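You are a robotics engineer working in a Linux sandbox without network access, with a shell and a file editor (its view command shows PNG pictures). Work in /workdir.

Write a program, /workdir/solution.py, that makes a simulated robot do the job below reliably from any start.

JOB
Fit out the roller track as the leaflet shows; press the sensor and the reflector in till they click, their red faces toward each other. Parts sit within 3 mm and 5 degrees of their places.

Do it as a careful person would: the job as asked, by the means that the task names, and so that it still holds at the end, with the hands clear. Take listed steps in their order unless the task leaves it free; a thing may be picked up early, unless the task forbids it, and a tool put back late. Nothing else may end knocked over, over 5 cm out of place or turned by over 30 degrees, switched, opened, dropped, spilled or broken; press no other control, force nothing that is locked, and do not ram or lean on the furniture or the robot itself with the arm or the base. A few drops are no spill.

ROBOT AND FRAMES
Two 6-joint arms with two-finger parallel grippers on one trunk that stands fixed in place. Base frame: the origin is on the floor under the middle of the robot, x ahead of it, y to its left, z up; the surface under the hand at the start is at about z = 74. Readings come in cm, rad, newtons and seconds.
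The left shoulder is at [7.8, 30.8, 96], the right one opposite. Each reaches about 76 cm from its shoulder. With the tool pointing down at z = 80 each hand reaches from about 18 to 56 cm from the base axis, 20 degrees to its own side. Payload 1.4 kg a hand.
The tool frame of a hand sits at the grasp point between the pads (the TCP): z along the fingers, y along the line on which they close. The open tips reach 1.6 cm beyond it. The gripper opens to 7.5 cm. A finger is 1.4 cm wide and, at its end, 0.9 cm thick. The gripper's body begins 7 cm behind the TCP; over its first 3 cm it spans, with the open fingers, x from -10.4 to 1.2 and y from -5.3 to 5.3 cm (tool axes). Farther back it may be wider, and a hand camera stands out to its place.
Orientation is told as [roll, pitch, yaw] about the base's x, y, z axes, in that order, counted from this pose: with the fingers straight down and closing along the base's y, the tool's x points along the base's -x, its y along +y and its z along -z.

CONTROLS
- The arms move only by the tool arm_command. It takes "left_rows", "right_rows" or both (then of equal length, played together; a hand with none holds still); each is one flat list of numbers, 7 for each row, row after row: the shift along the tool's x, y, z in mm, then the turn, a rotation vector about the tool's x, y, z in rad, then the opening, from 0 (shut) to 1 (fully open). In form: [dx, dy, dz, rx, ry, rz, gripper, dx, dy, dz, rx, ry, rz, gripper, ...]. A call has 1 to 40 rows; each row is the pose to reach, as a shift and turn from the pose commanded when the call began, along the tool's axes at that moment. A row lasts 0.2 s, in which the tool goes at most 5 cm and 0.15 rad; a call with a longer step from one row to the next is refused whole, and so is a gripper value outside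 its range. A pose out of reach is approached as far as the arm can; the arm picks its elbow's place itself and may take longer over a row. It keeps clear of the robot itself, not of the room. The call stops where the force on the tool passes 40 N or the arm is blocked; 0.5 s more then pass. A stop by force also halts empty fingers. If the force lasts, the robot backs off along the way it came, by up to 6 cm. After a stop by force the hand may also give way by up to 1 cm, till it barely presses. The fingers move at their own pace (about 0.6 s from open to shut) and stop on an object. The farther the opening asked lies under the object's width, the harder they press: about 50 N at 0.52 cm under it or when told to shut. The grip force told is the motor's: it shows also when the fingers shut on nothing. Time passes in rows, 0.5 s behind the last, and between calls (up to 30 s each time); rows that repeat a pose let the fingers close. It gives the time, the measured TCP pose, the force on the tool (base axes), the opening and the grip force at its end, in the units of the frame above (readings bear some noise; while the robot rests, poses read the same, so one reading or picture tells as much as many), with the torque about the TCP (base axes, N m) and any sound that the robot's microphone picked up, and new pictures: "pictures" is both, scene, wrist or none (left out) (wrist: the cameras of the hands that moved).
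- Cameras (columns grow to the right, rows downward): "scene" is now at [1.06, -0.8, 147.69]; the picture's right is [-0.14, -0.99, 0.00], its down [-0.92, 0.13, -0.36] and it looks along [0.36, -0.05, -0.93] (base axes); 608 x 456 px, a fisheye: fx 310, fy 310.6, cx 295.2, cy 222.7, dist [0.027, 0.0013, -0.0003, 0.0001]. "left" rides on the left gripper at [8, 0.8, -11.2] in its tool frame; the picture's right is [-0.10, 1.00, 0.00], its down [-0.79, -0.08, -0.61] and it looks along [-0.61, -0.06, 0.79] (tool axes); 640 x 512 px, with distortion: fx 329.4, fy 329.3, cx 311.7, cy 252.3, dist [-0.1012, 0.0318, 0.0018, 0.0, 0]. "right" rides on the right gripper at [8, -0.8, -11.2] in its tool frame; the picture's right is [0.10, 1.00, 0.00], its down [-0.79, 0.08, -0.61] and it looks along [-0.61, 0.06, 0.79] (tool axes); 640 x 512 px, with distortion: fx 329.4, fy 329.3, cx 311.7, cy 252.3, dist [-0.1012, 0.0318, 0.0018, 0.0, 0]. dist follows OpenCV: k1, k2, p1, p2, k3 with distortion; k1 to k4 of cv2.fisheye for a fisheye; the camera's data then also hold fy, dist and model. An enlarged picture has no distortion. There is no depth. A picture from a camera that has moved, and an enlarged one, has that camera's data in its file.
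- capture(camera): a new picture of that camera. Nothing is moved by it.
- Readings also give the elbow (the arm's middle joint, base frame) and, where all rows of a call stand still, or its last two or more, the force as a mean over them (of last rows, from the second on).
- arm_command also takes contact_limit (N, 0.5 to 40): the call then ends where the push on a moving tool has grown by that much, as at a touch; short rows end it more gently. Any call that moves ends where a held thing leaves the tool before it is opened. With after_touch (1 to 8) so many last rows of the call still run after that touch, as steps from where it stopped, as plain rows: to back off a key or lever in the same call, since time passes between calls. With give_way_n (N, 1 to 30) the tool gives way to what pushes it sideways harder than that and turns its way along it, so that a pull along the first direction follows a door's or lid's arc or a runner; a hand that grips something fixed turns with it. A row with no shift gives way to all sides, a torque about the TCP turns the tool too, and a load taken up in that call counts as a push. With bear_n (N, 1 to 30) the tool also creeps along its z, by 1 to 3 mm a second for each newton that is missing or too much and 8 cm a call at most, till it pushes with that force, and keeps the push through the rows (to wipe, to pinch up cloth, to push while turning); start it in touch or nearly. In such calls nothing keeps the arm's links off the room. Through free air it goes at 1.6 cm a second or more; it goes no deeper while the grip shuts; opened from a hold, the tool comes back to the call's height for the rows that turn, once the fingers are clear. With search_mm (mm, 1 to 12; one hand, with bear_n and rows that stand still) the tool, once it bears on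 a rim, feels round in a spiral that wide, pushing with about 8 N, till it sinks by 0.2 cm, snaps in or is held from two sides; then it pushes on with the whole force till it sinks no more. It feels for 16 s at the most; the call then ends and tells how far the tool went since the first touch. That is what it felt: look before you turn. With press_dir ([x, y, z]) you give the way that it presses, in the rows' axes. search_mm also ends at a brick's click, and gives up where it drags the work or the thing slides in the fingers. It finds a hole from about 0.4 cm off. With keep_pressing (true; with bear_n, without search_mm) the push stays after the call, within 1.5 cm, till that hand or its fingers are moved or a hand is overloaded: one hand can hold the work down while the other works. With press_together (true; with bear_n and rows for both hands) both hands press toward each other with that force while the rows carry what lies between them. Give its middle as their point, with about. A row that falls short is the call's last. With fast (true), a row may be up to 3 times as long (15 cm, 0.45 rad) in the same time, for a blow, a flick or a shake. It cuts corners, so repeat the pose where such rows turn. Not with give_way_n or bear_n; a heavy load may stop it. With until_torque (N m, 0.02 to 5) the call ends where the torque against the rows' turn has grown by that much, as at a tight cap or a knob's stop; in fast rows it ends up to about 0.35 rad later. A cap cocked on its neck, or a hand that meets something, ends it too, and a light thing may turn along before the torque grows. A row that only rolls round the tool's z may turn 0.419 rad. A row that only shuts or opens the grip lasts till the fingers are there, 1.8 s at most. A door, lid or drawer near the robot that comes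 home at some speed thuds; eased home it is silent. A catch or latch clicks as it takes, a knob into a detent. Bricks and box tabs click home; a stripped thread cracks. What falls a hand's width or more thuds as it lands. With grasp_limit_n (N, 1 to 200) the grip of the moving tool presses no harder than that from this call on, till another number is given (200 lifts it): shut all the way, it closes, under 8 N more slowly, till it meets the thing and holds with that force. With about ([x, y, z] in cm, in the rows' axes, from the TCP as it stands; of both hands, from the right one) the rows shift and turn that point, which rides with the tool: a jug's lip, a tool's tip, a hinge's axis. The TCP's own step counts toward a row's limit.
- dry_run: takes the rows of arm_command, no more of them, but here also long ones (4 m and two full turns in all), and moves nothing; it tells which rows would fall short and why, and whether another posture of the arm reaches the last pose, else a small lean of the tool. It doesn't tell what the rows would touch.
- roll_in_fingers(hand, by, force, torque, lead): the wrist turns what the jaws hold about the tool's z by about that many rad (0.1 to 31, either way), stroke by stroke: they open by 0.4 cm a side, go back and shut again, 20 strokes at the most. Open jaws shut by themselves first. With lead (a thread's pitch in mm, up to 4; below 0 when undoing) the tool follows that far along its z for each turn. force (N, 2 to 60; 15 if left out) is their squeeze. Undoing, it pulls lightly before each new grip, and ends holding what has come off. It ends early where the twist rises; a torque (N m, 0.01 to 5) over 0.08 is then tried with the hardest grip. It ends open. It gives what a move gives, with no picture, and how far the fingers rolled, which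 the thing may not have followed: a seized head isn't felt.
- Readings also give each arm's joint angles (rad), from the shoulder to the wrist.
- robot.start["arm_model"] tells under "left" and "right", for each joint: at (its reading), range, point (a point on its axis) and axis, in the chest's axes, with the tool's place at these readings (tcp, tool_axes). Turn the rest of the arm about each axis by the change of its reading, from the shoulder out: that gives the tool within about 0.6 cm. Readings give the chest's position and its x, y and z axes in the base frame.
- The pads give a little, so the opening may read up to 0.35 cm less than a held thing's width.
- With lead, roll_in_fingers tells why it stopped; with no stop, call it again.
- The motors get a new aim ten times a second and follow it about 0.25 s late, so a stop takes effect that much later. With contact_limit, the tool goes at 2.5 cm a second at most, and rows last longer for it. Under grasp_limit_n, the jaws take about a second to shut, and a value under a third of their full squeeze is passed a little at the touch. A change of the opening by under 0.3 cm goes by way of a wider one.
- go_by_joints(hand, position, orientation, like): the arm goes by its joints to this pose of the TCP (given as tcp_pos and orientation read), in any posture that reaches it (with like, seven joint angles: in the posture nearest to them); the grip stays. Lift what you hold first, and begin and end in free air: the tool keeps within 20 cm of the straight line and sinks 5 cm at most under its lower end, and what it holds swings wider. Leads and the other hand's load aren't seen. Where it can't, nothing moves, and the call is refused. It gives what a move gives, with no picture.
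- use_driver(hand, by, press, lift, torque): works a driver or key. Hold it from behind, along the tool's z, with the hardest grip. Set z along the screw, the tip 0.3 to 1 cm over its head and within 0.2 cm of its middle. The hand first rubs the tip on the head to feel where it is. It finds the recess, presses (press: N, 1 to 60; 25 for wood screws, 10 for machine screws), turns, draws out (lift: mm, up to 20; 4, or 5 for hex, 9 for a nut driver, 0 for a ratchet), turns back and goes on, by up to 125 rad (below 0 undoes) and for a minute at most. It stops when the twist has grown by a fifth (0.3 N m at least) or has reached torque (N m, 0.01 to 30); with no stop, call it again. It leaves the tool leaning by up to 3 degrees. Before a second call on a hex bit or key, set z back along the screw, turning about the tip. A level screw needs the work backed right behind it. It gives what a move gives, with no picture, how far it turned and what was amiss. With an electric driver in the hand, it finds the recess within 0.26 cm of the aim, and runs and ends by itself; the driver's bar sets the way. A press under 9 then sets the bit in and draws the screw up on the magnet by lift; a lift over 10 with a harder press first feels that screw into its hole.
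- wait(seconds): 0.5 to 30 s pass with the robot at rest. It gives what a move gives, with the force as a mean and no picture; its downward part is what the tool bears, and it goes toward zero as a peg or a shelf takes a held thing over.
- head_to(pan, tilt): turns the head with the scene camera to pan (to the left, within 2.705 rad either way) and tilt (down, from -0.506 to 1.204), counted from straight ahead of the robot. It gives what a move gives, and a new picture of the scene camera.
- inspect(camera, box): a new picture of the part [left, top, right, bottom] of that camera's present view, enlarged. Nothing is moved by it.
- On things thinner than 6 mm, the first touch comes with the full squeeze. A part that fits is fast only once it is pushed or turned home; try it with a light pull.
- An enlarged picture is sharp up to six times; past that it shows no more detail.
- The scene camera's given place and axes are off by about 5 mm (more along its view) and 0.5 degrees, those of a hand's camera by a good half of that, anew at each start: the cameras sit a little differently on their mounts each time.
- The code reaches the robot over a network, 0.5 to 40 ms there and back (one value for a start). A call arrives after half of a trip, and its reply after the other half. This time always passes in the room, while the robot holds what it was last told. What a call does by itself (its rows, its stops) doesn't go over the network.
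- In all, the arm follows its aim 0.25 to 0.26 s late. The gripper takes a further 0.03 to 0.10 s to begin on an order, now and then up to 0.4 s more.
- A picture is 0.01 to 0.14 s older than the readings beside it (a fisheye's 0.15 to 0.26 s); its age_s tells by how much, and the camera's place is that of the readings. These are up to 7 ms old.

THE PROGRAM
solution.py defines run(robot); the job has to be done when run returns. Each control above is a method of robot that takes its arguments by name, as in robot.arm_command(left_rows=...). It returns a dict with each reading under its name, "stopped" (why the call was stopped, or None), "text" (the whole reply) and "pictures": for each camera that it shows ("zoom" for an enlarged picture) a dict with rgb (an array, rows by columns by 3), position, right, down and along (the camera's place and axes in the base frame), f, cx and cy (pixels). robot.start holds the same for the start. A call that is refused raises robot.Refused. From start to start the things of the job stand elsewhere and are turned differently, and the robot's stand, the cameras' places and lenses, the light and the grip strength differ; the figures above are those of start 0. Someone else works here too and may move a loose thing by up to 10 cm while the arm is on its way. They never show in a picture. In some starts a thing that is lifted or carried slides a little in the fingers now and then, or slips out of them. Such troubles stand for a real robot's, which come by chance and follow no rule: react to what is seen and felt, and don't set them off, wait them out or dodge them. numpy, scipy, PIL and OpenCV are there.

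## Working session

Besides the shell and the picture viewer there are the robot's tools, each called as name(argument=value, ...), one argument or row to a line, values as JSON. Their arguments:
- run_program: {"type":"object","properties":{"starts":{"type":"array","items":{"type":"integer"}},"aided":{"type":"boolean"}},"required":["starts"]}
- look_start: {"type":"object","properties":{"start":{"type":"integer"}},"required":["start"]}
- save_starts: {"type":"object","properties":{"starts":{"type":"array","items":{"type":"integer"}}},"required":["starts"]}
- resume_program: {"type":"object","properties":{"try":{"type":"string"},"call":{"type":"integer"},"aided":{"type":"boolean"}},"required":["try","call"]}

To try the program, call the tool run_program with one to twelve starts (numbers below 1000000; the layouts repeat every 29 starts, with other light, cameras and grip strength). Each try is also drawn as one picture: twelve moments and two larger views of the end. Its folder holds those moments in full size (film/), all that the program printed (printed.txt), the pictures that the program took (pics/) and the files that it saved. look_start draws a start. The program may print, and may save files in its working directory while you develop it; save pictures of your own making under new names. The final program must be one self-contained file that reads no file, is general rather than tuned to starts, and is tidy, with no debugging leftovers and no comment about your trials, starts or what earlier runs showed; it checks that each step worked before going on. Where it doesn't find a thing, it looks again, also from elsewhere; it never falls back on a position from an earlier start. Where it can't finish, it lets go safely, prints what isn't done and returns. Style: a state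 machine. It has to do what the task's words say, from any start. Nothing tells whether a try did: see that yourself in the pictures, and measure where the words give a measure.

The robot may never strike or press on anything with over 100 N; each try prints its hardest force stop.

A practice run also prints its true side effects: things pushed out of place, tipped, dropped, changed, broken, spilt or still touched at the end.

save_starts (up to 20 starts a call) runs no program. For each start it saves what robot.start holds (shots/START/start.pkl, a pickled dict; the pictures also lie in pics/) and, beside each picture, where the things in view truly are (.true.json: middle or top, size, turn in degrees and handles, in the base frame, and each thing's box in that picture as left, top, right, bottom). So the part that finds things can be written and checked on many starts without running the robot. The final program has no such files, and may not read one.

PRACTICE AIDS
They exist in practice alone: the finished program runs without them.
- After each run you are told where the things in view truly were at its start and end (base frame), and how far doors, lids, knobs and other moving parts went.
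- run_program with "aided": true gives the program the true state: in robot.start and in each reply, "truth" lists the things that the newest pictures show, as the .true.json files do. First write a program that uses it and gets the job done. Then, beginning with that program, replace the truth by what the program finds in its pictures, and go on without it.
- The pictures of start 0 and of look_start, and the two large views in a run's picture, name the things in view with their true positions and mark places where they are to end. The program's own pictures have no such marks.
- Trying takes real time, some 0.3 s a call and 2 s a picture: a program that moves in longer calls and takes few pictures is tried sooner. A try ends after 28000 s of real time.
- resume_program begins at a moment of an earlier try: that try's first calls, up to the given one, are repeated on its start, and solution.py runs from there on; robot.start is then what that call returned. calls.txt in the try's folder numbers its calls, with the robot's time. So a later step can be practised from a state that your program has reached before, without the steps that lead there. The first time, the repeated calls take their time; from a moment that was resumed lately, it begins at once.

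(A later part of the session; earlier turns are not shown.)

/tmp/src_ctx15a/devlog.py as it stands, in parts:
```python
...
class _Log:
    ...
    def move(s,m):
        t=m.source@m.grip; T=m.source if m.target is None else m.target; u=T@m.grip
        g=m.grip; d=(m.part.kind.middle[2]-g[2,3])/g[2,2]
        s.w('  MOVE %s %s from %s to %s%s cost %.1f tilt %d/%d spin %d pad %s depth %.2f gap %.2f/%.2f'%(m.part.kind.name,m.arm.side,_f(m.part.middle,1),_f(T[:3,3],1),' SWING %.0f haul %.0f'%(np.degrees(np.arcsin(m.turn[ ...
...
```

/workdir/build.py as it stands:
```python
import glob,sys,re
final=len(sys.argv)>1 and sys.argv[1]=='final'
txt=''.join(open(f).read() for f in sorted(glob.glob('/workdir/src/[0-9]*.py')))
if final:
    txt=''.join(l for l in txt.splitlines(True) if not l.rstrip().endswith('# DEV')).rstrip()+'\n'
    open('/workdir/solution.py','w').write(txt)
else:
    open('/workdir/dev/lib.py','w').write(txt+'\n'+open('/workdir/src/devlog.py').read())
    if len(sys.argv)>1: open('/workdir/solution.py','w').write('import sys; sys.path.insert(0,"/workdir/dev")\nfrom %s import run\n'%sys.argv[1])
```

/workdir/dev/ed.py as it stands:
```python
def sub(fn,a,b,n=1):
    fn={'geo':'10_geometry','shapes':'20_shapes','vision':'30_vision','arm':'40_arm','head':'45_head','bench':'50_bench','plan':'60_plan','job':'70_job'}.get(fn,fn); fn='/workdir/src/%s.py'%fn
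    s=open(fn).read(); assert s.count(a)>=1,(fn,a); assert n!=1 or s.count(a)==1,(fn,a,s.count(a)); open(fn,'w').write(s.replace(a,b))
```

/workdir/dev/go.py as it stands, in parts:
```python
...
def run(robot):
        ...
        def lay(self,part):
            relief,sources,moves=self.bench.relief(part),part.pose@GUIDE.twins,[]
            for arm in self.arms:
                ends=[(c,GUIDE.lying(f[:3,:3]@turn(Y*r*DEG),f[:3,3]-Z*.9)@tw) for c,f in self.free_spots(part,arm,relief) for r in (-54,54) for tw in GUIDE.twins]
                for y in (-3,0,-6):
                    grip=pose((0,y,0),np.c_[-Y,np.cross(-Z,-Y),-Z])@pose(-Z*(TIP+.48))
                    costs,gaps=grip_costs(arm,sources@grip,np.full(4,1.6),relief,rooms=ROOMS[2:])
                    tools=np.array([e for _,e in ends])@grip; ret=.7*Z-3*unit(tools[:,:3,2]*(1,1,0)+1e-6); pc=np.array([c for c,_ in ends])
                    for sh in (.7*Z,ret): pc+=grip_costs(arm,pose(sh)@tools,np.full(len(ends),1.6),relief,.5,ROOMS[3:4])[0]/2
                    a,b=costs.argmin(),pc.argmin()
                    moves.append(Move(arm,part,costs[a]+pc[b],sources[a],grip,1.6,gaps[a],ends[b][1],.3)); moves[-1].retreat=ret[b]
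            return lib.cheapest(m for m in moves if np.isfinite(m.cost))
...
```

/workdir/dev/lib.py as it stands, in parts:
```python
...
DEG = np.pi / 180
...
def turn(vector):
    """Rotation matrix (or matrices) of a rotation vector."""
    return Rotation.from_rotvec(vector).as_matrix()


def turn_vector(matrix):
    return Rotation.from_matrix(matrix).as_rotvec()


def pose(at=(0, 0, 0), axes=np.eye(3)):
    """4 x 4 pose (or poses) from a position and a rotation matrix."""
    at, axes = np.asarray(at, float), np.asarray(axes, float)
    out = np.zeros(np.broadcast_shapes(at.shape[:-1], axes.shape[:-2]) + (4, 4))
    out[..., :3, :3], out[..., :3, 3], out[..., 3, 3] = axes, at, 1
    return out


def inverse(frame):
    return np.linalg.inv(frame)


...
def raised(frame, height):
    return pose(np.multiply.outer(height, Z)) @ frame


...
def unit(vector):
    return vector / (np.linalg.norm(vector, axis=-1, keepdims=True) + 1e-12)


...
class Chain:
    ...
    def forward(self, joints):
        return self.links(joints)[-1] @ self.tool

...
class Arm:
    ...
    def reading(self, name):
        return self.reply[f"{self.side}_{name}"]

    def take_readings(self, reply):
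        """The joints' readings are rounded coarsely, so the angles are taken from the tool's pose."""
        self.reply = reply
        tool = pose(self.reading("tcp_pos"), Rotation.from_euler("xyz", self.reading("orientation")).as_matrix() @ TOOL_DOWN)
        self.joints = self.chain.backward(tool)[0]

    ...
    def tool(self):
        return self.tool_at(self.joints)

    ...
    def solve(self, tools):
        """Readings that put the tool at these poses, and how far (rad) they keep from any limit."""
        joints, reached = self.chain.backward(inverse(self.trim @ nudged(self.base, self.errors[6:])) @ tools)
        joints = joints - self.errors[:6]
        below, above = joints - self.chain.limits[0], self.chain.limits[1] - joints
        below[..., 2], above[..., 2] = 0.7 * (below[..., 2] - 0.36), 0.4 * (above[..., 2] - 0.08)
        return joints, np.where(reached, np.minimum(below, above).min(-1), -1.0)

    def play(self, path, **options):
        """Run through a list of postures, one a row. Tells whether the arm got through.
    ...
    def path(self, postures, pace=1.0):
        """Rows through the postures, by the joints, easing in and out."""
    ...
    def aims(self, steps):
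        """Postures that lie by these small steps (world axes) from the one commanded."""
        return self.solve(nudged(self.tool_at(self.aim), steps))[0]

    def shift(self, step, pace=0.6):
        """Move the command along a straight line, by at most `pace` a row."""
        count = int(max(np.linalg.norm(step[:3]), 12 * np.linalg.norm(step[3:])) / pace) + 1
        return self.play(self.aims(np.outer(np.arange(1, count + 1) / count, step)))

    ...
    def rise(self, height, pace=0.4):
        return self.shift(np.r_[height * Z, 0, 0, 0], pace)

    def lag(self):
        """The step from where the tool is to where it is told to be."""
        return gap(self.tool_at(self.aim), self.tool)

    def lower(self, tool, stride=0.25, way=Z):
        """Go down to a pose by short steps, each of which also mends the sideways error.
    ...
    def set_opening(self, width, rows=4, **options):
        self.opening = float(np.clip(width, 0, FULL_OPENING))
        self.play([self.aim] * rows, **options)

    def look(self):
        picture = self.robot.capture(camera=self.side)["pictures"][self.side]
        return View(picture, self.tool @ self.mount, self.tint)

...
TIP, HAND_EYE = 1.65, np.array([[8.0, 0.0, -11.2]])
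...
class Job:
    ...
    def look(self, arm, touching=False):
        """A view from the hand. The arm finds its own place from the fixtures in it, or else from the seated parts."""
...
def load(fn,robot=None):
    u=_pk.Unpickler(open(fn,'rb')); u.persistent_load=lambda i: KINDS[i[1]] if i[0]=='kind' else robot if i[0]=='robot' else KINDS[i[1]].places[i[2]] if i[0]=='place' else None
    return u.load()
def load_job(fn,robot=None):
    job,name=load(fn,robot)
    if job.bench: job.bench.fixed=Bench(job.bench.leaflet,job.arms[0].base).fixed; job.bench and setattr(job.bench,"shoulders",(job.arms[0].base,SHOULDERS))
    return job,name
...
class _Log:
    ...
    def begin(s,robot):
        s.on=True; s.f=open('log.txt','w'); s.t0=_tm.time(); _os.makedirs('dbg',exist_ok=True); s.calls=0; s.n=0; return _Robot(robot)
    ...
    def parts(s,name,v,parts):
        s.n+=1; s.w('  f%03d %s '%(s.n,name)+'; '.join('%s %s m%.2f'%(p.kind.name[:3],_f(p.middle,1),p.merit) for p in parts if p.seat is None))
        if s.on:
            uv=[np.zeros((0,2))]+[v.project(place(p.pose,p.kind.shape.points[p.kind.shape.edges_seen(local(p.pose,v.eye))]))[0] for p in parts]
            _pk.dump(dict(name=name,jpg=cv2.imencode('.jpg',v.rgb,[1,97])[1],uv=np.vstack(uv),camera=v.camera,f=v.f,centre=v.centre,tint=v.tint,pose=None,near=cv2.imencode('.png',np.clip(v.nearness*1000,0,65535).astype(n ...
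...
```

```bash
cd /workdir && sed -n 102,158p runs/054_start369/log.txt | cut -c1-150
```

```text
  MOVE side guide right from [2.7 -32.9 1.0] to [-0.3 -26.6 1.2] ASIDE cost 3.1 tilt 0/53 spin 0 pad [0.0 -6.0] depth 2.13 gap 1.30/0.30
== approach call 81 t 165 real 151
  c82 r n16  at[-3.32 -32.41 9.88] lag[0.00 -0.19 0.18] w4.17 F[9 -2 -1] 
  f028 locate e0.70 p1.00 s0.30 at[-0.18 -0.16 -0.34][-0.5 0.3 -0.1] sd[0.019 0.008 0.033]
  f029 part side guide e0.89 p0.92 s1.00 at[2.72 -32.92 0.90][0.0 -0.1 87.1] sd[0.016 0.010 0.042]
  f030 part end stop e0.09 p0.00 s0.17 at[8.51 -38.73 3.58][-0.0 -0.0 1.0] sd[0.112 0.291 0.060]
  f031 part sensor e0.71 p0.84 s1.00 at[-1.85 -45.03 0.99][-0.3 0.2 108.9] sd[0.031 0.039 0.052]
== grasp call 83 t 170 real 156
  c84 r n5  at[-3.22 -32.76 6.58] lag[-0.05 -0.05 -0.38] w4.17 F[1 0 1] 
  f032 locate e0.63 p1.00 s0.26 at[0.09 -0.09 0.03][0.1 -0.0 -0.2] sd[0.022 0.008 0.033]
  f033 part side guide e0.84 p0.95 s0.90 at[2.73 -32.92 0.87][0.1 -0.1 87.1] sd[0.017 0.010 0.039]
  c86 r n6  at[-3.17 -32.65 5.94] lag[-0.11 -0.04 -0.29] w4.17 F[0 0 0] 
  c87 r n6  at[-3.25 -32.64 5.37] lag[-0.09 -0.03 -0.31] w4.17 F[5 0 -1] 
  c88 r n6  at[-3.21 -32.61 4.76] lag[-0.14 -0.05 -0.31] w4.17 F[0 1 1] 
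  c89 r n5  at[-3.29 -32.61 4.19] lag[-0.09 -0.06 -0.29] w4.17 F[-0 1 0] 
  c90 r n6  at[-3.31 -32.62 3.92] lag[-0.06 -0.05 -0.32] w4.17 F[-0 -1 2] 
  c91 r n6  at[-3.28 -32.61 3.58] lag[-0.07 -0.06 -0.28] w4.17 F[-0 1 1] 
  c92 r n6  at[-3.20 -32.59 3.28] lag[-0.14 -0.09 -0.28] w4.17 F[1 0 0] 
  c93 r n5  at[-3.37 -32.61 2.96] lag[-0.01 -0.09 -0.23] w4.17 F[-1 0 1] 
  # at grip [0.11 -0.01 0.05][-0.1 -0.1 -0.2]
  c94 r n4  at[-3.31 -32.62 2.96] lag[-0.07 -0.08 -0.24] w1.52 F[2 0 1] 
== carry call 94 t 189 real 167
  c95 r n7  at[-3.80 -32.58 4.71] lag[0.42 -0.12 0.52] w1.52 F[-1 -0 -2] 
  c96 r n4  at[-3.90 -32.80 9.16] lag[0.37 -0.06 0.50] w1.52 F[-1 -0 -3] 
  c97 r n15  at[-6.59 -25.02 7.48] lag[0.21 -0.00 0.45] w1.52 F[4 -4 -4] 
  c98 r n4  at[-6.63 -25.04 4.84] lag[0.25 0.02 0.09] w1.52 F[-1 1 0] 
== align call 98 t 197 real 174
  f034 locate e0.63 p1.00 s0.30 at[-0.04 0.03 -0.01][0.2 0.1 -0.0] sd[0.018 0.013 0.015]
  f035 held side guide e0.61 p0.97 s0.53 at[-0.37 -26.39 3.45][53.8 33.5 -109.3] sd[0.071 0.116 0.086]
  # align [0.06 -0.05 -1.50][0.1 -1.5 -1.3]
  c100 r n6  at[-6.39 -25.16 4.39] lag[0.09 0.09 0.18] w1.52 F[2 1 -1] 
  c101 r n6  at[-6.44 -25.13 3.93] lag[0.06 0.09 0.19] w1.52 F[-0 -0 -0] 
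  c102 r n6  at[-6.50 -25.05 3.61] lag[0.06 0.03 0.07] w1.52 F[0 -1 1] 
  c103 r n2  at[-6.60 -25.05 3.49] lag[0.14 -0.01 0.01] w1.52 F[1 0 1] 
  f036 locate e0.62 p1.00 s0.30 at[0.04 0.00 -0.03][-0.0 -0.1 -0.0] sd[0.020 0.018 0.017]
  f037 held side guide e0.59 p0.98 s0.53 at[-0.31 -26.38 2.08][55.8 33.5 -108.8] sd[0.057 0.090 0.068]
  # align [0.02 -0.09 -0.82][-0.9 -0.2 -0.8]
  c105 r n6  at[-6.59 -25.07 3.22] lag[0.13 -0.06 0.10] w1.52 F[1 -1 -1] 
  c106 r n6  at[-6.70 -25.02 3.01] lag[0.23 -0.16 0.11] w1.52 F[2 -2 -1] 
  c107 r n6  at[-6.69 -25.12 2.92] lag[0.28 -0.13 0.00] w1.52 F[-1 2 0] 
  c108 r n6  at[-6.56 -25.22 2.71] lag[0.20 -0.05 0.01] w1.52 F[-1 0 -0] 
  # at entry [-0.04 0.07 -0.02][0.1 0.0 0.2]
== set_down call 108 t 212 real 187
  c109 r n6  at[-6.52 -25.24 2.65] lag[0.14 0.01 -0.12] w1.52 F[-1 1 2] 
  c110 r n6  at[-6.53 -25.12 2.56] lag[0.10 -0.06 -0.24] w1.52 F[-0 -1 2] 
  c111 r n6  at[-6.60 -25.07 2.53] lag[0.13 -0.13 -0.41] w1.52 F[-1 -0 3] 
  c112 r n5  at[-6.60 -25.01 2.48] lag[0.13 -0.24 -0.55] w1.52 F[-1 0 3] 
  c113 r n5  at[-6.60 -24.97 2.46] lag[0.13 -0.36 -0.67] w1.52 F[0 0 2] 
  c114 r n5  at[-6.60 -25.00 2.45] lag[0.13 -0.44 -0.78] w1.52 F[-0 0 3] 
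== release call 114 t 222 real 193
  c115 r n3  at[-6.62 -25.01 2.48] lag[0.05 -0.08 -0.19] w1.51 F[0 -0 1] 
  c116 r n4  at[-6.45 -24.92 2.72] lag[-0.12 -0.17 -0.42] w2.15 F[1 -0 1] 
  c117 r n16  at[-8.20 -27.43 2.96] lag[0.13 -0.26 0.04] w2.19 F[0 1 -2] 
  c118 r n13  at[-8.22 -27.57 8.41] lag[0.15 -0.12 0.08] w2.19 F[3 -0 -4] 
== survey call 118 t 231 real 198
  c119 r n15  at[-39.28 -54.38 25.69] lag[-0.15 -0.07 0.10] w2.19 F[1 3 -4] 
  f038 survey sid [-0.1 -26.0 1.0] m0.83; bra [8.6 23.9 1.7] m0.77; ste [8.2 40.5 1.7] m0.74; bra [-11.7 18.0 1.1] m0.67; end [10.0 -38.5 5.0] m0.67; 
```

```bash
cd /workdir && cat > dev/rel.py <<'E'
import lib,glob,json,numpy as np,cv2
from lib import *
def run(robot):
    cfg=json.load(open('/workdir/dev/cfg.json')); L=lib.LOG; L.skip=[]
    robot=L.begin(robot)
    job,name=lib.load_job(glob.glob('/workdir/runs/054_start369/dbg/s0114_release.pkl')[0],robot)
    m=job.move; arm=m.arm; ims=[]
    def snap():
        p=robot.capture(camera=arm.side)['pictures'][arm.side]['rgb']; ims.append(cv2.resize(p[180:420,200:440],None,fx=1.5,fy=1.5))
    snap()
    arm.shift(-0.8*arm.lag(),0.3); arm.held=None; snap()
    arm.set_opening(m.width+2*m.release_gap); snap()
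    for k in range(3):
        arm.shift(np.r_[m.retreat/6,0,0,0],0.2); snap()
    arm.shift(np.r_[m.retreat/2,0,0,0],0.2); snap()
    arm.rise(4); snap()
    cv2.imwrite('/workdir/pics/show.png',np.vstack([np.hstack(ims[:4]),np.hstack(ims[4:])])[...,::-1])
E
python build.py rel; cat runs/054_start369/calls.txt | sed -n 110,120p | cut -c1-100
```

```text
110 215.5 s arm_command
111 217.2 s arm_command
112 218.7 s arm_command
113 220.2 s arm_command
114 221.7 s arm_command
115 222.8 s arm_command
116 224.4 s arm_command
117 228.1 s arm_command
118 231.2 s arm_command
119 234.8 s arm_command
120 235.8 s head_to
```

resume_program(
  try="runs/054_start369",
  call=114,
)

```text
start 369: the program ran to its end; ended at 232 s after 15 calls; force stops 0; side effects: none; picture: runs/055_start369/film.png
truly, at the start (base frame, cm): steel roller middle [63.4, 26.9, 75.1], turned 86.0 degrees; steel roller middle [41.3, 43.0, 75.6], turned 171.0 degrees; brake roller middle [53.3, 22.6, 75.7], turned -17.0 degrees; steel roller middle [51.5, 46.2, 75.1], turned 86.0 degrees; steel roller middle [52.9, 39.2, 75.7], turned -90.0 degrees; brake roller middle [33.0, 16.7, 75.1], turned -2.0 degrees; steel roller middle [52.9, 34.4, 75.7], turned -90.0 degrees; side guide middle [57.4, -28.7, 74.9], turned 2.0 degrees; side guide middle [47.4, -34.2, 74.9], turned -3.0 degrees; end stop middle [54.7, -39.8, 77.6], turned -90.0 degrees; light sensor middle [43.0, -46.6, 76.1], turned 18.0 degrees; reflector middle [71.4, -36.9, 76.4], turned 111.0 degrees; blanking block middle [28.5, -65.0, 75.7], turned -90.0 degrees; solenoid valve middle [18.5, -65.0, 76.3], turned -90.0 degrees; solenoid valve middle [38.5, -69.0, 76.3], turned -90.0 degrees; solenoid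 valve middle [28.5, -73.0, 76.3], turned -90.0 degrees
truly, at the end (base frame, cm): steel roller middle [63.4, 26.9, 75.1], turned 86.0 degrees; steel roller middle [41.3, 43.0, 75.6], turned 171.0 degrees; brake roller middle [53.3, 22.6, 75.7], turned -17.0 degrees; steel roller middle [51.5, 46.2, 75.1], turned 86.0 degrees; steel roller middle [52.9, 39.2, 75.7], turned -90.0 degrees; brake roller middle [33.0, 16.7, 75.1], turned -2.0 degrees; steel roller middle [52.9, 34.4, 75.7], turned -90.0 degrees; side guide middle [49.9, 0.1, 80.4], turned 90.0 degrees; side guide middle [44.6, -27.3, 74.9], turned -33.0 degrees; end stop middle [54.7, -39.8, 77.6], turned -90.0 degrees; light sensor middle [43.0, -46.6, 76.1], turned 18.0 degrees; reflector middle [71.4, -36.9, 76.4], turned 111.0 degrees; leaflet middle [69.0, -3.2, 87.3], turned -90.0 degrees; solenoid valve middle [38.5, -69.0, 76.3], turned -90.0 degrees; solenoid valve middle [18.5, -65.0, 76.3], turned -90.0 degrees; pallet box middle [40.5, 55.6, 75.8], turned -90.0 degrees
```

View /workdir/pics/show.png

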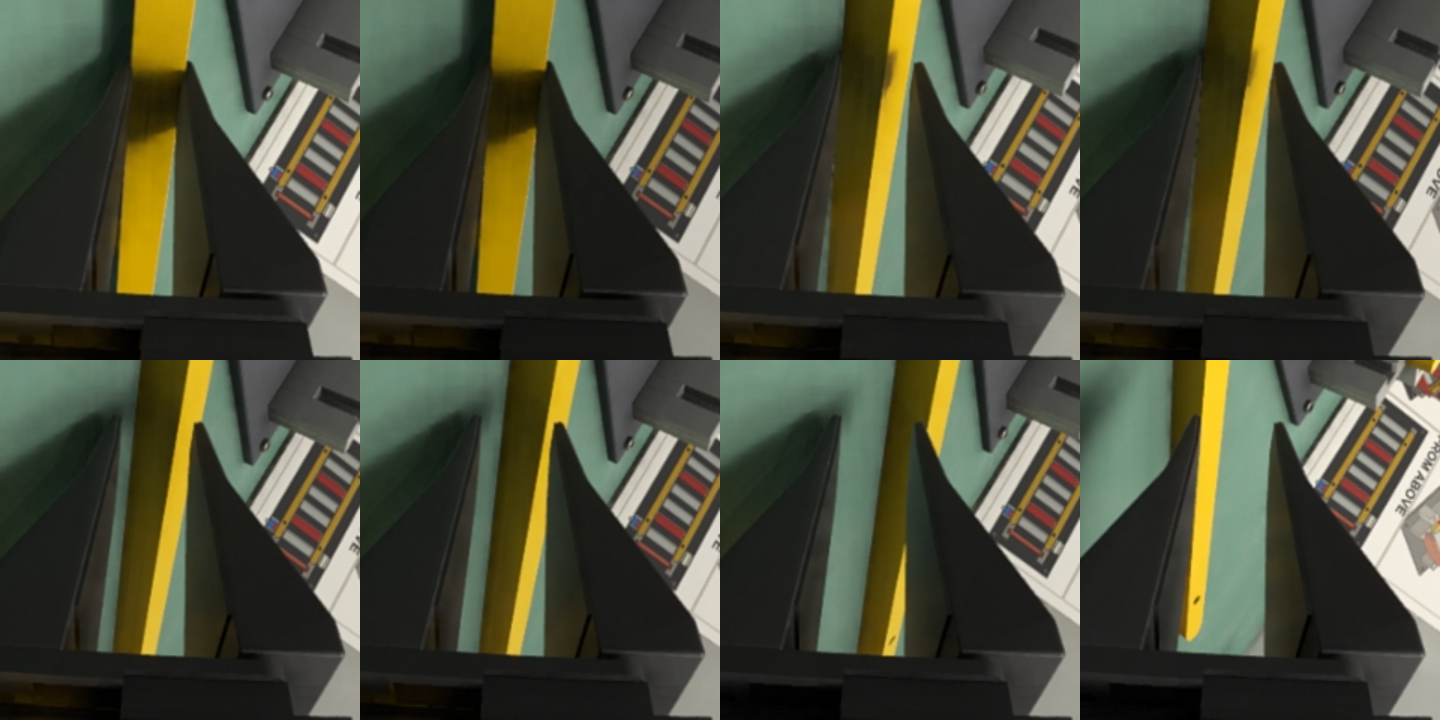

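```bash
cd /workdir/dev && cat > e1.py <<'E'
from ed import sub
sub('plan','(TIP + 0.42)','(TIP + 0.22)')
sub('plan','for roll in (-55, 55)','for roll in (-42, 42)')
sub('plan','ends[put][1], 0.3))','ends[put][1], 0.15))')
sub('plan','retreats = 0.7 * Z - 3','retreats = 0.6 * Z - 3')
sub('plan','for shifts in (0.7 * Z, retreats)','for shifts in (0.6 * Z, retreats)')
sub('plan','''"""A guide that lies on its side is taken by its brim and stood on an edge, past its point of balance."""''','''"""A guide that lies on its side is taken by its brim and stood on an edge, from where the upper finger draws it over."""''')
E
python e1.py; sed -i 's/for r in (-54,54)/for r in (-42,42)/; s/(TIP+.48)/(TIP+.15)/; s/ends\[b\]\[1\],.3)/ends[b][1],.15)/; s/ret=.7\*Z/ret=.6*Z/' go.py; sed -i 's/        g=m.grip; d=(m.part.kind.middle\[2\]-g\[2,3\])\/g\[2,2\]/        g=m.grip; d=(m.part.kind.middle[2]-g[2,3])\/(g[2,2]+1e-9)/' ../src/devlog.py; cd ..; python build.py go
```

```text
(no output)
```

run_program(
  starts=[369,2],
)

```text
start 369: the program ran to its end; ended at 3863 s after 1893 calls; force stops 0; side effects: none; picture: runs/056_start369/film.png
truly, at the start (base frame, cm): steel roller middle [63.4, 26.9, 75.1], turned 86.0 degrees; steel roller middle [41.3, 43.0, 75.6], turned 171.0 degrees; brake roller middle [53.3, 22.6, 75.7], turned -17.0 degrees; steel roller middle [51.5, 46.2, 75.1], turned 86.0 degrees; steel roller middle [52.9, 39.2, 75.7], turned -90.0 degrees; brake roller middle [33.0, 16.7, 75.1], turned -2.0 degrees; steel roller middle [52.9, 34.4, 75.7], turned -90.0 degrees; side guide middle [57.4, -28.7, 74.9], turned 2.0 degrees; side guide middle [47.4, -34.2, 74.9], turned -3.0 degrees; end stop middle [54.7, -39.8, 77.6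], turned -90.0 degrees; light sensor middle [43.0, -46.6, 76.1], turned 18.0 degrees; reflector middle [71.4, -36.9, 76.4], turned 111.0 degrees; blanking block middle [28.5, -65.0, 75.7], turned -90.0 degrees; solenoid valve middle [18.5, -65.0, 76.3], turned -90.0 degrees; solenoid valve middle [38.5, -69.0, 76.3], turned -90.0 degrees; solenoid valve middle [28.5, -73.0, 76.3], turned -90.0 degrees
truly, at the end (base frame, cm): steel roller middle [63.4, 26.9, 75.1], turned 86.0 degrees; steel roller middle [41.3, 43.0, 75.6], turned 171.0 degrees; brake roller middle [53.3, 22.6, 75.7], turned -17.0 degrees; steel roller middle [51.5, 46.2, 75.1], turned 86.0 degrees; steel roller middle [52.9, 39.2, 75.7], turned -90.0 degrees; brake roller middle [33.0, 16.7, 75.1], turned -2.0 degrees; steel roller middle [52.9, 34.4, 75.7], turned -90.0 degrees; side guide middle [49.9, 0.1, 80.4], turned 90.0 degrees; side guide middle [39.5, 0.1, 80.4], turned 90.0 degrees; end stop middle [54.7, -39.8, 77.6], turned -90.0 degrees; light sensor middle [43.0, -46.6, 76.1], turned 18.0 degrees; reflector middle [71.4, -36.9, 76.4], turned 111.0 degrees; solenoid valve middle [18.5, -65.0, 76.3], turned -90.0 degrees; solenoid valve middle [18.5, -73.0, 76.3], turned -90.0 degrees; blanking block middle [28.5, -65.0, 75.7], turned -90.0 degrees; solenoid valve middle [28.5, -73.0, 76.3], turned -90.0 degrees
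Setback: the side guide slipped out of the fingers.
Setback: the side guide slipped out of the fingers.
Giving up: test over.
Not fitted: 2 x brake roller, 5 x steel roller, 1 x end stop, 1 x sensor, 1 x reflector.

start 2: the program ran to its end; ended at 354 s after 173 calls; force stops 0; side effects: none; picture: runs/056_start2/film.png
truly, at the start (base frame, cm): steel roller middle [50.9, 3.3, 75.9], turned 153.0 degrees; steel roller middle [55.7, 40.3, 75.1], turned 63.0 degrees; brake roller middle [66.7, 23.3, 75.1], turned 1.0 degrees; steel roller middle [45.4, 15.3, 75.1], turned -101.0 degrees; steel roller middle [42.4, 39.9, 75.1], turned -97.0 degrees; steel roller middle [57.9, -2.2, 75.9], turned -13.0 degrees; side guide middle [53.5, -31.1, 74.9], turned -1.0 degrees; side guide middle [55.4, -34.8, 74.9], turned -1.0 degrees; end stop middle [59.7, -44.8, 77.6], turned -90.0 degrees; light sensor middle [44.2, -53.1, 76.1], turned 59.0 degrees; reflector middle [49.5, -40.5, 76.4], turned 150.0 degrees; solenoid valve middle [23.5, -70.0, 76.3], turned -90.0 degrees; blanking block middle [33.5, -70.0, 75.7], turned -90.0 degrees; solenoid valve middle [23.5, -78.0, 76.3], turned -90.0 degrees; solenoid valve middle [33.5, -78.0, 76.3], turned -90.0 degrees; solenoid valve middle [43.5, -74.0, 76.3], turned -90.0 degrees
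truly, at the end (base frame, cm): steel roller middle [44.7, 24.9, 75.7], turned 0.0 degrees; steel roller middle [55.7, 40.3, 75.1], turned 63.0 degrees; brake roller middle [66.7, 23.3, 75.1], turned 1.0 degrees; steel roller middle [45.4, 15.3, 75.1], turned -101.0 degrees; steel roller middle [42.4, 39.9, 75.1], turned -97.0 degrees; brake roller middle [53.3, 24.9, 75.7], turned -101.0 degrees; side guide middle [44.5, -4.9, 80.4], turned 90.0 degrees; side guide middle [55.0, -4.9, 80.4], turned 90.0 degrees; end stop middle [59.7, -44.8, 77.6], turned -90.0 degrees; light sensor middle [44.2, -53.1, 76.1], turned 59.0 degrees; reflector middle [49.5, -40.5, 76.4], turned 150.0 degrees; solenoid valve middle [23.5, -70.0, 76.3], turned -90.0 degrees; solenoid valve middle [23.5, -78.0, 76.3], turned -90.0 degrees; blanking block middle [33.5, -70.0, 75.7], turned -90.0 degrees; solenoid valve middle [33.5, -78.0, 76.3], turned -90.0 degrees
Giving up: test over.
Not fitted: 2 x brake roller, 5 x steel roller, 1 x end stop, 1 x sensor, 1 x reflector.
```

```bash
cd /workdir; for s in 369 2; do echo "#### $s"; grep -n "ROLLTEST\|MOVE\|SETBACK\|survey sid\|survey.*sid\|PRECAUTION ('" runs/056_start$s/log.txt | sed -E 's/survey.*(sid [^;]*;).*/survey \1/' | cut -c1-150; grep -B1 "== carry" runs/056_start$s/log.txt | grep -o " w[0-9.]*" | tr '\n' ' '; done
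```

```text
#### 369
8:  f003 survey sid [2.7 -32.9 1.0] m0.77;
34:  MOVE side guide right from [12.6 -27.5 0.9] to [5.2 1.3 6.4] cost 1.8 tilt 22/22 spin 0 pad [0.0 -3.2] depth 1.35 gap 1.30/1.30
103:ROLLTEST toppled=False merit 0.77
104:ROLLTEST lay 1.4424540122318603
105:  MOVE side guide right from [2.7 -32.9 1.0] to [1.6 -31.6 1.2] ASIDE cost 1.4 tilt 0/42 spin 0 pad [0.0 -6.0] depth 1.80 gap 1.30/0.15
131:  # SETBACK the side guide slipped out of the fingers
135:  f034 survey sid [1.2 -33.0 1.0] m0.79;
139:ROLLTEST toppled=False merit 0.79
140:ROLLTEST lay 1.4383666971379165
141:  MOVE side guide right from [1.2 -33.0 1.0] to [1.6 -31.6 1.2] ASIDE cost 1.4 tilt 0/42 spin 0 pad [0.0 -6.0] depth 1.80 gap 1.30/0.15
196:  f045 survey sid [1.6 -30.9 0.9] m0.68;
200:ROLLTEST toppled=True merit 0.68
201:  MOVE side guide right from [1.6 -30.9 0.9] to [-0.3 -26.6 1.2] ASIDE cost 1.9 tilt 0/42 spin 0 pad [1.9 -3.0] depth 0.00 gap 1.30/0.15
224:  # SETBACK the side guide slipped out of the fingers
228:  f052 survey sid [1.1 -31.0 0.9] m0.68;
232:ROLLTEST toppled=True merit 0.68
233:  MOVE side guide right from [1.1 -31.0 0.9] to [-0.3 -26.6 1.2] ASIDE cost 1.9 tilt 0/42 spin 0 pad [1.9 -3.0] depth 0.00 gap 1.30/0.15
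287:  f063 survey sid [0.2 -26.0 0.9] m0.67;
291:ROLLTEST toppled=True merit 0.67
292:  MOVE side guide right from [0.2 -26.0 0.9] to [-0.3 -26.6 1.2] ASIDE cost 1.8 tilt 0/42 spin 0 pad [1.9 -3.0] depth 0.00 gap 1.30/0.15
344:  f073 survey sid [-0.0 -26.0 0.9] m0.67;
348:ROLLTEST toppled=True merit 0.67
349:  MOVE side guide right from [-0.0 -26.0 0.9] to [-0.3 -26.6 1.2] ASIDE cost 1.8 tilt 0/42 spin 0 pad [1.9 -3.0] depth 0.00 gap 1.30/0.15
403:  f083 survey sid [0.8 -26.6 0.9] m0.67;
407:ROLLTEST toppled=True merit 0.67
408:  MOVE side guide right from [0.8 -26.6 0.9] to [-0.3 -26.6 1.2] ASIDE cost 1.8 tilt 0/42 spin 0 pad [1.9 -3.0] depth 0.00 gap 1.30/0.15
462:  f093 survey sid [1.6 -27.1 0.9] m0.66;
466:ROLLTEST toppled=True merit 0.66
467:  MOVE side guide right from [1.6 -27.1 0.9] to [-0.3 -26.6 1.2] ASIDE cost 1.8 tilt 0/42 spin 0 pad [1.9 -3.0] depth 0.00 gap 1.30/0.15
521:  f103 survey sid [-0.0 -26.0 0.9] m0.67;
525:ROLLTEST toppled=True merit 0.67
526:  MOVE side guide right from [-0.0 -26.0 0.9] to [-0.3 -26.6 1.2] ASIDE cost 1.8 tilt 0/42 spin 0 pad [1.9 -3.0] depth 0.00 gap 1.30/0.15
576:  f113 survey sid [0.0 -26.1 0.9] m0.66;
580:ROLLTEST toppled=True merit 0.66
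581:  MOVE side guide right from [0.0 -26.1 0.9] to [-0.3 -26.6 1.2] ASIDE cost 1.8 tilt 0/42 spin 0 pad [1.9 -3.0] depth 0.00 gap 1.30/0.15
633:  f123 survey sid [-0.1 -26.1 0.9] m0.67;
637:ROLLTEST toppled=True merit 0.67
638:  MOVE side guide right from [-0.1 -26.1 0.9] to [-0.3 -26.6 1.2] ASIDE cost 1.8 tilt 0/42 spin 0 pad [1.9 -3.0] depth 0.00 gap 1.30/0.15
690:  f133 survey sid [0.1 -26.0 0.9] m0.67;
694:ROLLTEST toppled=True merit 0.67
695:  MOVE side guide right from [0.1 -26.0 0.9] to [-0.3 -26.6 1.2] ASIDE cost 1.8 tilt 0/42 spin 0 pad [1.9 -3.0] depth 0.00 gap 1.30/0.15
749:  f143 survey sid [-0.2 -25.8 0.9] m0.67;
753:ROLLTEST toppled=True merit 0.67
754:  MOVE side guide right from [-0.2 -25.8 0.9] to [-0.3 -26.6 1.2] ASIDE cost 1.8 tilt 0/42 spin 0 pad [1.9 -3.0] depth 0.00 gap 1.30/0.15
809:  f153 survey sid [-0.2 -25.8 0.9] m0.67;
813:ROLLTEST toppled=True merit 0.67
814:  MOVE side guide right from [-0.2 -25.8 0.9] to [-0.3 -26.6 1.2] ASIDE cost 1.8 tilt 0/42 spin 0 pad [1.9 -3.0] depth 0.00 gap 1.30/0.15
868:  f163 survey sid [-0.2 -25.9 0.9] m0.66;
872:ROLLTEST toppled=True merit 0.66
873:  MOVE side guide right from [-0.2 -25.9 0.9] to [-0.3 -26.6 1.2] ASIDE cost 1.8 tilt 0/42 spin 0 pad [1.9 -3.0] depth 0.00 gap 1.30/0.15
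927:  f173 survey sid [-0.2 -25.8 0.9] m0.66;
931:ROLLTEST toppled=True merit 0.66
932:  MOVE side guide right from [-0.2 -25.8 0.9] to [-0.3 -26.6 1.2] ASIDE cost 1.8 tilt 0/42 spin 0 pad [1.9 -3.0] depth 0.00 gap 1.30/0.15
983:  f183 survey sid [-0.1 -26.1 0.9] m0.67;
987:ROLLTEST toppled=True merit 0.67
988:  MOVE side guide right from [-0.1 -26.1 0.9] to [-0.3 -26.6 1.2] ASIDE cost 1.8 tilt 0/42 spin 0 pad [1.9 -3.0] depth 0.00 gap 1.30/0.15
1043:  f193 survey sid [0.2 -26.2 0.9] m0.67;
1047:ROLLTEST toppled=True merit 0.67
1048:  MOVE side guide right from [0.2 -26.2 0.9] to [-0.3 -26.6 1.2] ASIDE cost 1.8 tilt 0/42 spin 0 pad [1.9 -3.0] depth 0.00 gap 1.30/0.15
1102:  f203 survey sid [-0.0 -26.0 0.9] m0.67;
1106:ROLLTEST toppled=True merit 0.67
1107:  MOVE side guide right from [-0.0 -26.0 0.9] to [-0.3 -26.6 1.2] ASIDE cost 1.8 tilt 0/42 spin 0 pad [1.9 -3.0] depth 0.00 gap 1.30/0.15
1161:  f213 survey sid [-0.3 -26.0 0.9] m0.68;
1165:ROLLTEST toppled=True merit 0.68
1166:  MOVE side guide right from [-0.3 -26.0 0.9] to [-0.3 -26.6 1.2] ASIDE cost 1.8 tilt 0/42 spin 0 pad [1.9 -3.0] depth 0.00 gap 1.30/0.15
1220:  f223 survey sid [0.2 -26.3 0.9] m0.66;
1224:ROLLTEST toppled=True merit 0.66
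1225:  MOVE side guide right from [0.2 -26.3 0.9] to [-0.3 -26.6 1.2] ASIDE cost 1.8 tilt 0/42 spin 0 pad [1.9 -3.0] depth 0.00 gap 1.30/0.15
1279:  f233 survey sid [0.1 -26.0 0.9] m0.67;
1283:ROLLTEST toppled=True merit 0.67
1284:  MOVE side guide right from [0.1 -26.0 0.9] to [-0.3 -26.6 1.2] ASIDE cost 1.8 tilt 0/42 spin 0 pad [1.9 -3.0] depth 0.00 gap 1.30/0.15
1336:  f243 survey sid [-0.4 -25.8 0.9] m0.67;
1340:ROLLTEST toppled=True merit 0.67
1341:  MOVE side guide right from [-0.4 -25.8 0.9] to [-0.3 -26.6 1.2] ASIDE cost 1.8 tilt 0/42 spin 0 pad [1.9 -3.0] depth 0.00 gap 1.30/0.15
1393:  f253 survey sid [0.0 -26.2 0.9] m0.66;
1397:ROLLTEST toppled=True merit 0.66
1398:  MOVE side guide right from [0.0 -26.2 0.9] to [-0.3 -26.6 1.2] ASIDE cost 1.8 tilt 0/42 spin 0 pad [1.9 -3.0] depth 0.00 gap 1.30/0.15
1451:  f263 survey sid [-0.2 -25.8 0.9] m0.67;
1455:ROLLTEST toppled=True merit 0.67
1456:  MOVE side guide right from [-0.2 -25.8 0.9] to [-0.3 -26.6 1.2] ASIDE cost 1.8 tilt 0/42 spin 0 pad [1.9 -3.0] depth 0.00 gap 1.30/0.15
1508:  f273 survey sid [-0.1 -26.0 0.9] m0.67;
1512:ROLLTEST toppled=True merit 0.67
1513:  MOVE side guide right from [-0.1 -26.0 0.9] to [-0.3 -26.6 1.2] ASIDE cost 1.8 tilt 0/42 spin 0 pad [1.9 -3.0] depth 0.00 gap 1.30/0.15
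1566:  f283 survey sid [0.6 -26.1 0.9] m0.66;
1570:ROLLTEST toppled=True merit 0.66
1571:  MOVE side guide right from [0.6 -26.1 0.9] to [-0.3 -26.6 1.2] ASIDE cost 1.8 tilt 0/42 spin 0 pad [1.9 -3.0] depth 0.00 gap 1.30/0.15
1623:  f293 survey sid [-0.0 -26.0 0.9] m0.67;
1627:ROLLTEST toppled=True merit 0.67
1628:  MOVE side guide right from [-0.0 -26.0 0.9] to [-0.3 -26.6 1.2] ASIDE cost 1.8 tilt 0/42 spin 0 pad [1.9 -3.0] depth 0.00 gap 1.30/0.15
1682:  f303 survey sid [0.1 -26.1 0.9] m0.66;
1686:ROLLTEST toppled=True merit 0.66
1687:  MOVE side guide right from [0.1 -26.1 0.9] to [-0.3 -26.6 1.2] ASIDE cost 1.8 tilt 0/42 spin 0 pad [1.9 -3.0] depth 0.00 gap 1.30/0.15
1742:  f313 survey sid [-0.3 -26.0 0.9] m0.67;
1746:ROLLTEST toppled=True merit 0.67
1747:  MOVE side guide right from [-0.3 -26.0 0.9] to [-0.3 -26.6 1.2] ASIDE cost 1.8 tilt 0/42 spin 0 pad [1.9 -3.0] depth 0.00 gap 1.30/0.15
1801:  f323 survey sid [0.4 -26.2 0.9] m0.66;
1805:ROLLTEST toppled=True merit 0.66
1806:  MOVE side guide right from [0.4 -26.2 0.9] to [-0.3 -26.6 1.2] ASIDE cost 1.8 tilt 0/42 spin 0 pad [1.9 -3.0] depth 0.00 gap 1.30/0.15
1859:  f333 survey sid [0.7 -26.5 0.9] m0.65;
1863:ROLLTEST toppled=True merit 0.65
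1864:  MOVE side guide right from [0.7 -26.5 0.9] to [-0.3 -26.6 1.2] ASIDE cost 1.8 tilt 0/42 spin 0 pad [1.9 -3.0] depth 0.00 gap 1.30/0.15
1915:  f343 survey sid [-0.3 -25.9 0.9] m0.67;
1919:ROLLTEST toppled=True merit 0.67
1920:  MOVE side guide right from [-0.3 -25.9 0.9] to [-0.3 -26.6 1.2] ASIDE cost 1.8 tilt 0/42 spin 0 pad [1.9 -3.0] depth 0.00 gap 1.30/0.15
1972:  f353 survey sid [0.2 -26.1 0.9] m0.67;
1976:ROLLTEST toppled=True merit 0.67
1977:  MOVE side guide right from [0.2 -26.1 0.9] to [-0.3 -26.6 1.2] ASIDE cost 1.8 tilt 0/42 spin 0 pad [1.9 -3.0] depth 0.00 gap 1.30/0.15
2029:  f363 survey sid [-0.4 -25.9 0.9] m0.67;
2033:ROLLTEST toppled=True merit 0.67
2034:  MOVE side guide right from [-0.4 -25.9 0.9] to [-0.3 -26.6 1.2] ASIDE cost 1.8 tilt 0/42 spin 0 pad [1.9 -3.0] depth 0.00 gap 1.30/0.15
2087:  f373 survey sid [-0.3 -25.8 0.9] m0.67;
2091:ROLLTEST toppled=True merit 0.67
2092:  MOVE side guide right from [-0.3 -25.8 0.9] to [-0.3 -26.6 1.2] ASIDE cost 1.8 tilt 0/42 spin 0 pad [1.9 -3.0] depth 0.00 gap 1.30/0.15
2144:  f383 survey sid [0.1 -26.1 0.9] m0.67;
2148:ROLLTEST toppled=True merit 0.67
2149:  MOVE side guide right from [0.1 -26.1 0.9] to [-0.3 -26.6 1.2] ASIDE cost 1.8 tilt 0/42 spin 0 pad [1.9 -3.0] depth 0.00 gap 1.30/0.15
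2203:  f393 survey sid [-0.4 -25.8 0.9] m0.67;
2207:ROLLTEST toppled=True merit 0.67
2208:  MOVE side guide right from [-0.4 -25.8 0.9] to [-0.3 -26.6 1.2] ASIDE cost 1.8 tilt 0/42 spin 0 pad [1.9 -3.0] depth 0.00 gap 1.30/0.15
2260:  f403 survey sid [-0.0 -26.1 0.9] m0.66;
2264:ROLLTEST toppled=True merit 0.66
2265:  MOVE side guide right from [-0.0 -26.1 0.9] to [-0.3 -26.6 1.2] ASIDE cost 1.8 tilt 0/42 spin 0 pad [1.9 -3.0] depth 0.00 gap 1.30/0.15
2316:  f413 survey sid [0.1 -26.0 0.9] m0.67;
2320:ROLLTEST toppled=True merit 0.67
2321:  MOVE side guide right from [0.1 -26.0 0.9] to [-0.3 -26.6 1.2] ASIDE cost 1.8 tilt 0/42 spin 0 pad [1.9 -3.0] depth 0.00 gap 1.30/0.15
2373:  f423 survey sid [0.5 -28.2 0.9] m0.84;
2377:ROLLTEST toppled=False merit 0.84
2378:  MOVE side guide right from [0.5 -28.2 0.9] to [-5.2 1.3 6.4] cost 1.0 tilt 0/0 spin 0 pad [0.0 -3.2] depth 1.05 gap 1.30/1.30
 w1.48  w1.47  w1.48  w1.68  w1.72  w1.66  w1.68  w1.67  w1.69  w1.70  w1.71  w1.69  w1.68  w1.66  w1.69  w1.69  w1.67  w1.69  w1.69  w1.68  w1.68  w1.69  w1.68  w1.70  w1.66  w1.69  w1.69  w1.70  w1.69  w1.69  w1.70  w1.70  w1.66  w1.69  w1.70  w1.71  w1.67  w1.69  w1.67  w1.72  w1.68  w1.50 #### 2
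8:  f003 survey sid [3.8 -24.8 0.9] m0.71;
30:  MOVE steel roller left from [1.2 9.6 1.9] to [-5.2 31.1 1.7] ASIDE cost 17.4 tilt 10/7 spin 6 pad [0.0 0.0] depth 1.25 gap 0.25/1.30
91:  MOVE side guide right from [3.8 -24.8 0.9] to [-5.2 1.3 6.4] cost 3.4 tilt 0/0 spin 0 pad [0.0 -3.2] depth 1.05 gap 0.50/1.30
160:ROLLTEST toppled=False merit 0.79
161:ROLLTEST lay None
162:  MOVE side guide right from [5.7 -28.6 1.0] to [5.2 1.3 6.4] cost 2.3 tilt 30/29 spin 0 pad [0.0 -3.2] depth 1.35 gap 1.30/1.30
 w2.04  w1.49  w1.47 
```

```bash
cd /workdir; L=runs/056_start369/log.txt; (sed -n 233,287p $L; echo ......; sed -n 2321,2373p $L) | grep -v "locate\|part end\|part sensor" | awk '/at grip|part side|held side|at entry|== set_down|== release|== survey|\.\.\.\.\.\./{print; p=($0~/set_down|release/)} p&&/^  c/{print}' | cut -c1-130
```

```text
  f054 part side guide e0.66 p0.92 s0.87 at[1.03 -30.99 0.81][-69.9 68.8 69.9] sd[0.132 0.009 0.052]
  f058 part side guide e0.66 p0.93 s0.85 at[0.94 -30.99 0.82][-69.9 68.8 69.9] sd[0.110 0.009 0.046]
  # at grip [-0.05 0.02 0.01][-0.1 0.3 0.1]
  f060 held side guide e0.56 p0.97 s0.49 at[-0.58 -26.46 3.38][-50.7 -27.8 -110.2] sd[0.067 0.067 0.069]
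  f062 held side guide e0.58 p1.00 s0.49 at[-0.55 -26.47 2.05][-50.2 -28.4 -111.3] sd[0.064 0.061 0.062]
  # at entry [-0.10 0.03 -0.07][0.1 0.3 0.2]
== set_down call 207 t 424 real 463
  c208 r n6  at[-3.49 -26.18 2.74] lag[0.17 0.05 0.02] w1.72 F[1 -1 1] 
  c209 r n6  at[-3.62 -25.99 2.59] lag[0.26 -0.13 -0.03] w1.72 F[-3 1 2] 
  c210 r n6  at[-3.61 -25.96 2.55] lag[0.29 -0.26 -0.19] w1.72 F[-1 0 2] 
  c211 r n6  at[-3.61 -25.88 2.50] lag[0.33 -0.46 -0.32] w1.71 F[1 -0 3] 
  c212 r n6  at[-3.62 -25.99 2.48] lag[0.37 -0.53 -0.43] w1.71 F[0 1 3] 
== release call 212 t 432 real 468
  c213 r n3  at[-3.63 -25.94 2.51] lag[0.09 -0.15 -0.12] w1.72 F[-0 0 0] 
  c214 r n4  at[-3.37 -25.84 2.76] lag[-0.17 -0.25 -0.37] w2.08 F[0 0 2] 
  c215 r n16  at[-5.14 -28.48 2.78] lag[0.10 -0.21 0.21] w2.08 F[1 1 -1] 
  c216 r n13  at[-5.28 -28.45 8.20] lag[0.24 -0.24 0.29] w2.08 F[1 -0 -2] 
== survey call 216 t 441 real 472
......
  f415 part side guide e0.67 p0.92 s0.88 at[0.20 -26.04 0.81][-45.7 81.2 45.5] sd[0.078 0.048 0.051]
  f418 part side guide e0.66 p0.91 s0.86 at[0.37 -26.15 0.83][-45.9 81.1 45.3] sd[0.063 0.039 0.045]
  # at grip [-0.06 -0.01 -0.09][0.1 0.2 -0.0]
  f420 held side guide e0.55 p1.00 s0.58 at[-1.90 -25.23 3.24][-51.4 -26.6 -106.8] sd[0.145 0.060 0.056]
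  f422 held side guide e0.61 p0.99 s0.57 at[-0.66 -26.21 2.13][-49.7 -28.3 -110.6] sd[0.186 0.087 0.047]
  # at entry [0.01 -0.05 -0.06][-0.5 -0.2 0.3]
== set_down call 1826 t 3740 real 3393
  c1827 r n6  at[-2.08 -27.37 3.14] lag[0.23 -0.30 -0.42] w1.67 F[-1 1 2] 
  c1828 r n6  at[-2.09 -27.31 3.09] lag[0.25 -0.41 -0.56] w1.67 F[-0 0 2] 
  c1829 r n6  at[-2.10 -27.25 3.04] lag[0.27 -0.55 -0.72] w1.67 F[-2 0 3] 
  c1830 r n6  at[-2.09 -27.26 2.95] lag[0.28 -0.67 -0.83] w1.68 F[-2 0 2] 
== release call 1830 t 3747 real 3396
  c1831 r n3  at[-2.10 -27.11 2.98] lag[0.07 -0.28 -0.20] w1.68 F[1 -0 -1] 
  c1832 r n4  at[-2.11 -27.20 2.93] lag[0.08 -0.20 -0.15] w2.09 F[1 0 0] 
  c1833 r n16  at[-3.68 -29.85 3.24] lag[0.14 -0.14 0.15] w2.09 F[1 2 -1] 
  c1834 r n13  at[-3.80 -29.77 8.65] lag[0.27 -0.22 0.24] w2.09 F[1 -0 -2] 
== survey call 1834 t 3757 real 3399
```

```bash
cd /workdir && cat > dev/rel.py <<'E'
import lib,glob,json,numpy as np,cv2,time
from lib import *
def run(robot):
    cfg=json.load(open('/workdir/dev/rel.json')); L=lib.LOG; L.skip=[]
    robot=L.begin(robot); t0=time.time()
    job,name=lib.load_job(glob.glob('/workdir/runs/054_start369/dbg/s0114_release.pkl')[0],robot)
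    m=job.move; arm=m.arm
    ax=(m.target@m.grip)[:3,0]; back=unit(m.retreat*(1,1,0)); ax=unit(ax*(1,1,0))
    up=np.c_[ax,np.cross(-Z,ax),-Z]; hinge=np.cross(Z,back)
    here=(m.target@pose((0,-6,0)))[:3,3]*(1,1,0); here=here+unit((m.target[:3,3]-here)*(1,1,0))*3
    spot=here+np.array([-1.2,1.1,0])
    arm.held=None; arm.shift(-0.8*arm.lag(),0.3); arm.set_opening(2.2); arm.shift(np.r_[m.retreat,0,0,0],.4); arm.rise(5)
    job.bench.parts.remove(m.part); last=None; todo=list(cfg['variants'])
    def go(tool): arm.play(arm.path([arm.aim,arm.solve(tool)[0]]))
    for cycle in range(cfg['cycles']):
        v=todo[0] if todo else cfg['variants'][0]
        pick=pose(here+Z*(v['s']+TIP),up); arm.opening=7.4
        go(raised(pick,4)); job.look(arm); arm.lower(raised(pick,1.2),.6); arm.lower(pick,.3)
        arm.set_opening(0,12,grasp_limit_n=8); arm.set_opening(0,3,grasp_limit_n=200); w=arm.reading('width'); side=w>1.59
        if last: print(last,'->','SIDE' if side else 'UPRIGHT' if w>1.3 else 'LOST',round(w,2))
        if w<1.3 or not todo or time.time()-t0>cfg['secs']: break
        if side: todo.pop(0)
        else: v=dict(cfg['lay'],s=v['s'])
        th=v['th']*DEG; R=turn(hinge*th)@up; W=.9 if side else .8
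        z=v['s']*np.cos(th)+W*np.sin(th)+TIP*np.cos(th)
        put=pose(spot+back*(TIP+v['s']-.8)*np.sin(th)+Z*z,R)
        arm.rise(3); go(raised(put,2)); job.look(arm); arm.lower(raised(put,.9),.45); arm.lower(raised(put,.1),.2); arm.lower(raised(put,-v['press']),.2)
        z0=arm.tool[2,3]-z
        if v.get('relax',1): arm.shift(-0.8*arm.lag(),0.3)
        step=back+Z*v['slope']; width=2*W+v['open']
        if v.get('speed'):
            n=int(v['len']/v['speed']+.5); k=np.arange(1,n+1); steps=np.outer(k*v['speed'],back)+np.outer(np.maximum(k-v['at'],0)*v['speed']*v['slope'],Z)
            arm.opening=np.where(k>=v['at'],width,0); rows=arm.aims(np.c_[steps,0*steps]); op=arm.opening
            st=inverse(arm.chain.forward(arm.aim))@arm.chain.forward(rows)
            arm.take_readings(robot.arm_command(right_rows=np.c_[10*st[:,:3,3],turn_vector(st[:,:3,:3]),op/7.5].ravel().tolist())); arm.aim=rows[-1]; arm.opening=width; z1=z0
            here=spot+back*v['speed']*max(v['at']-2,0)
        else:
            arm.set_opening(width); z1=arm.tool[2,3]-z; arm.shift(np.r_[3*step,0,0,0],.2); here=spot
        arm.rise(5)
        last=('roll ' if side else 'lay  ')+str(v.get('n'))+' z %.2f %.2f'%(z0,z1)
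    arm.set_opening(4); arm.rise(5); print(time.time()-t0)
E
cat > dev/rel.json <<'E'
{"cycles":17,"secs":260,"lay":{"n":"L","th":38,"press":0.1,"slope":0.25,"open":0.32},
"variants":[{"n":"A35","th":35,"s":1.1,"press":0.1,"slope":0.25,"open":0.32},
{"n":"D42","th":42,"s":1.2,"press":0.2,"slope":0.15,"open":0.45,"speed":1.2,"len":6,"at":3},
{"n":"A42","th":42,"s":1.25,"press":0.05,"slope":0.2,"open":0.25},
{"n":"D50","th":50,"s":1.3,"press":0.2,"slope":0.1,"open":0.45,"speed":1.2,"len":6,"at":3},
{"n":"A35","th":35,"s":1.1,"press":0.1,"slope":0.25,"open":0.32},
{"n":"D35","th":35,"s":1.1,"press":0.2,"slope":0.2,"open":0.35,"speed":0.6,"len":4.2,"at":3},
{"n":"A30","th":30,"s":1.0,"press":0.1,"slope":0.3,"open":0.25},
{"n":"D42","th":42,"s":1.2,"press":0.2,"slope":0.15,"open":0.45,"speed":1.2,"len":6,"at":3}]}
E
python build.py rel
```

```text
(no output)
```

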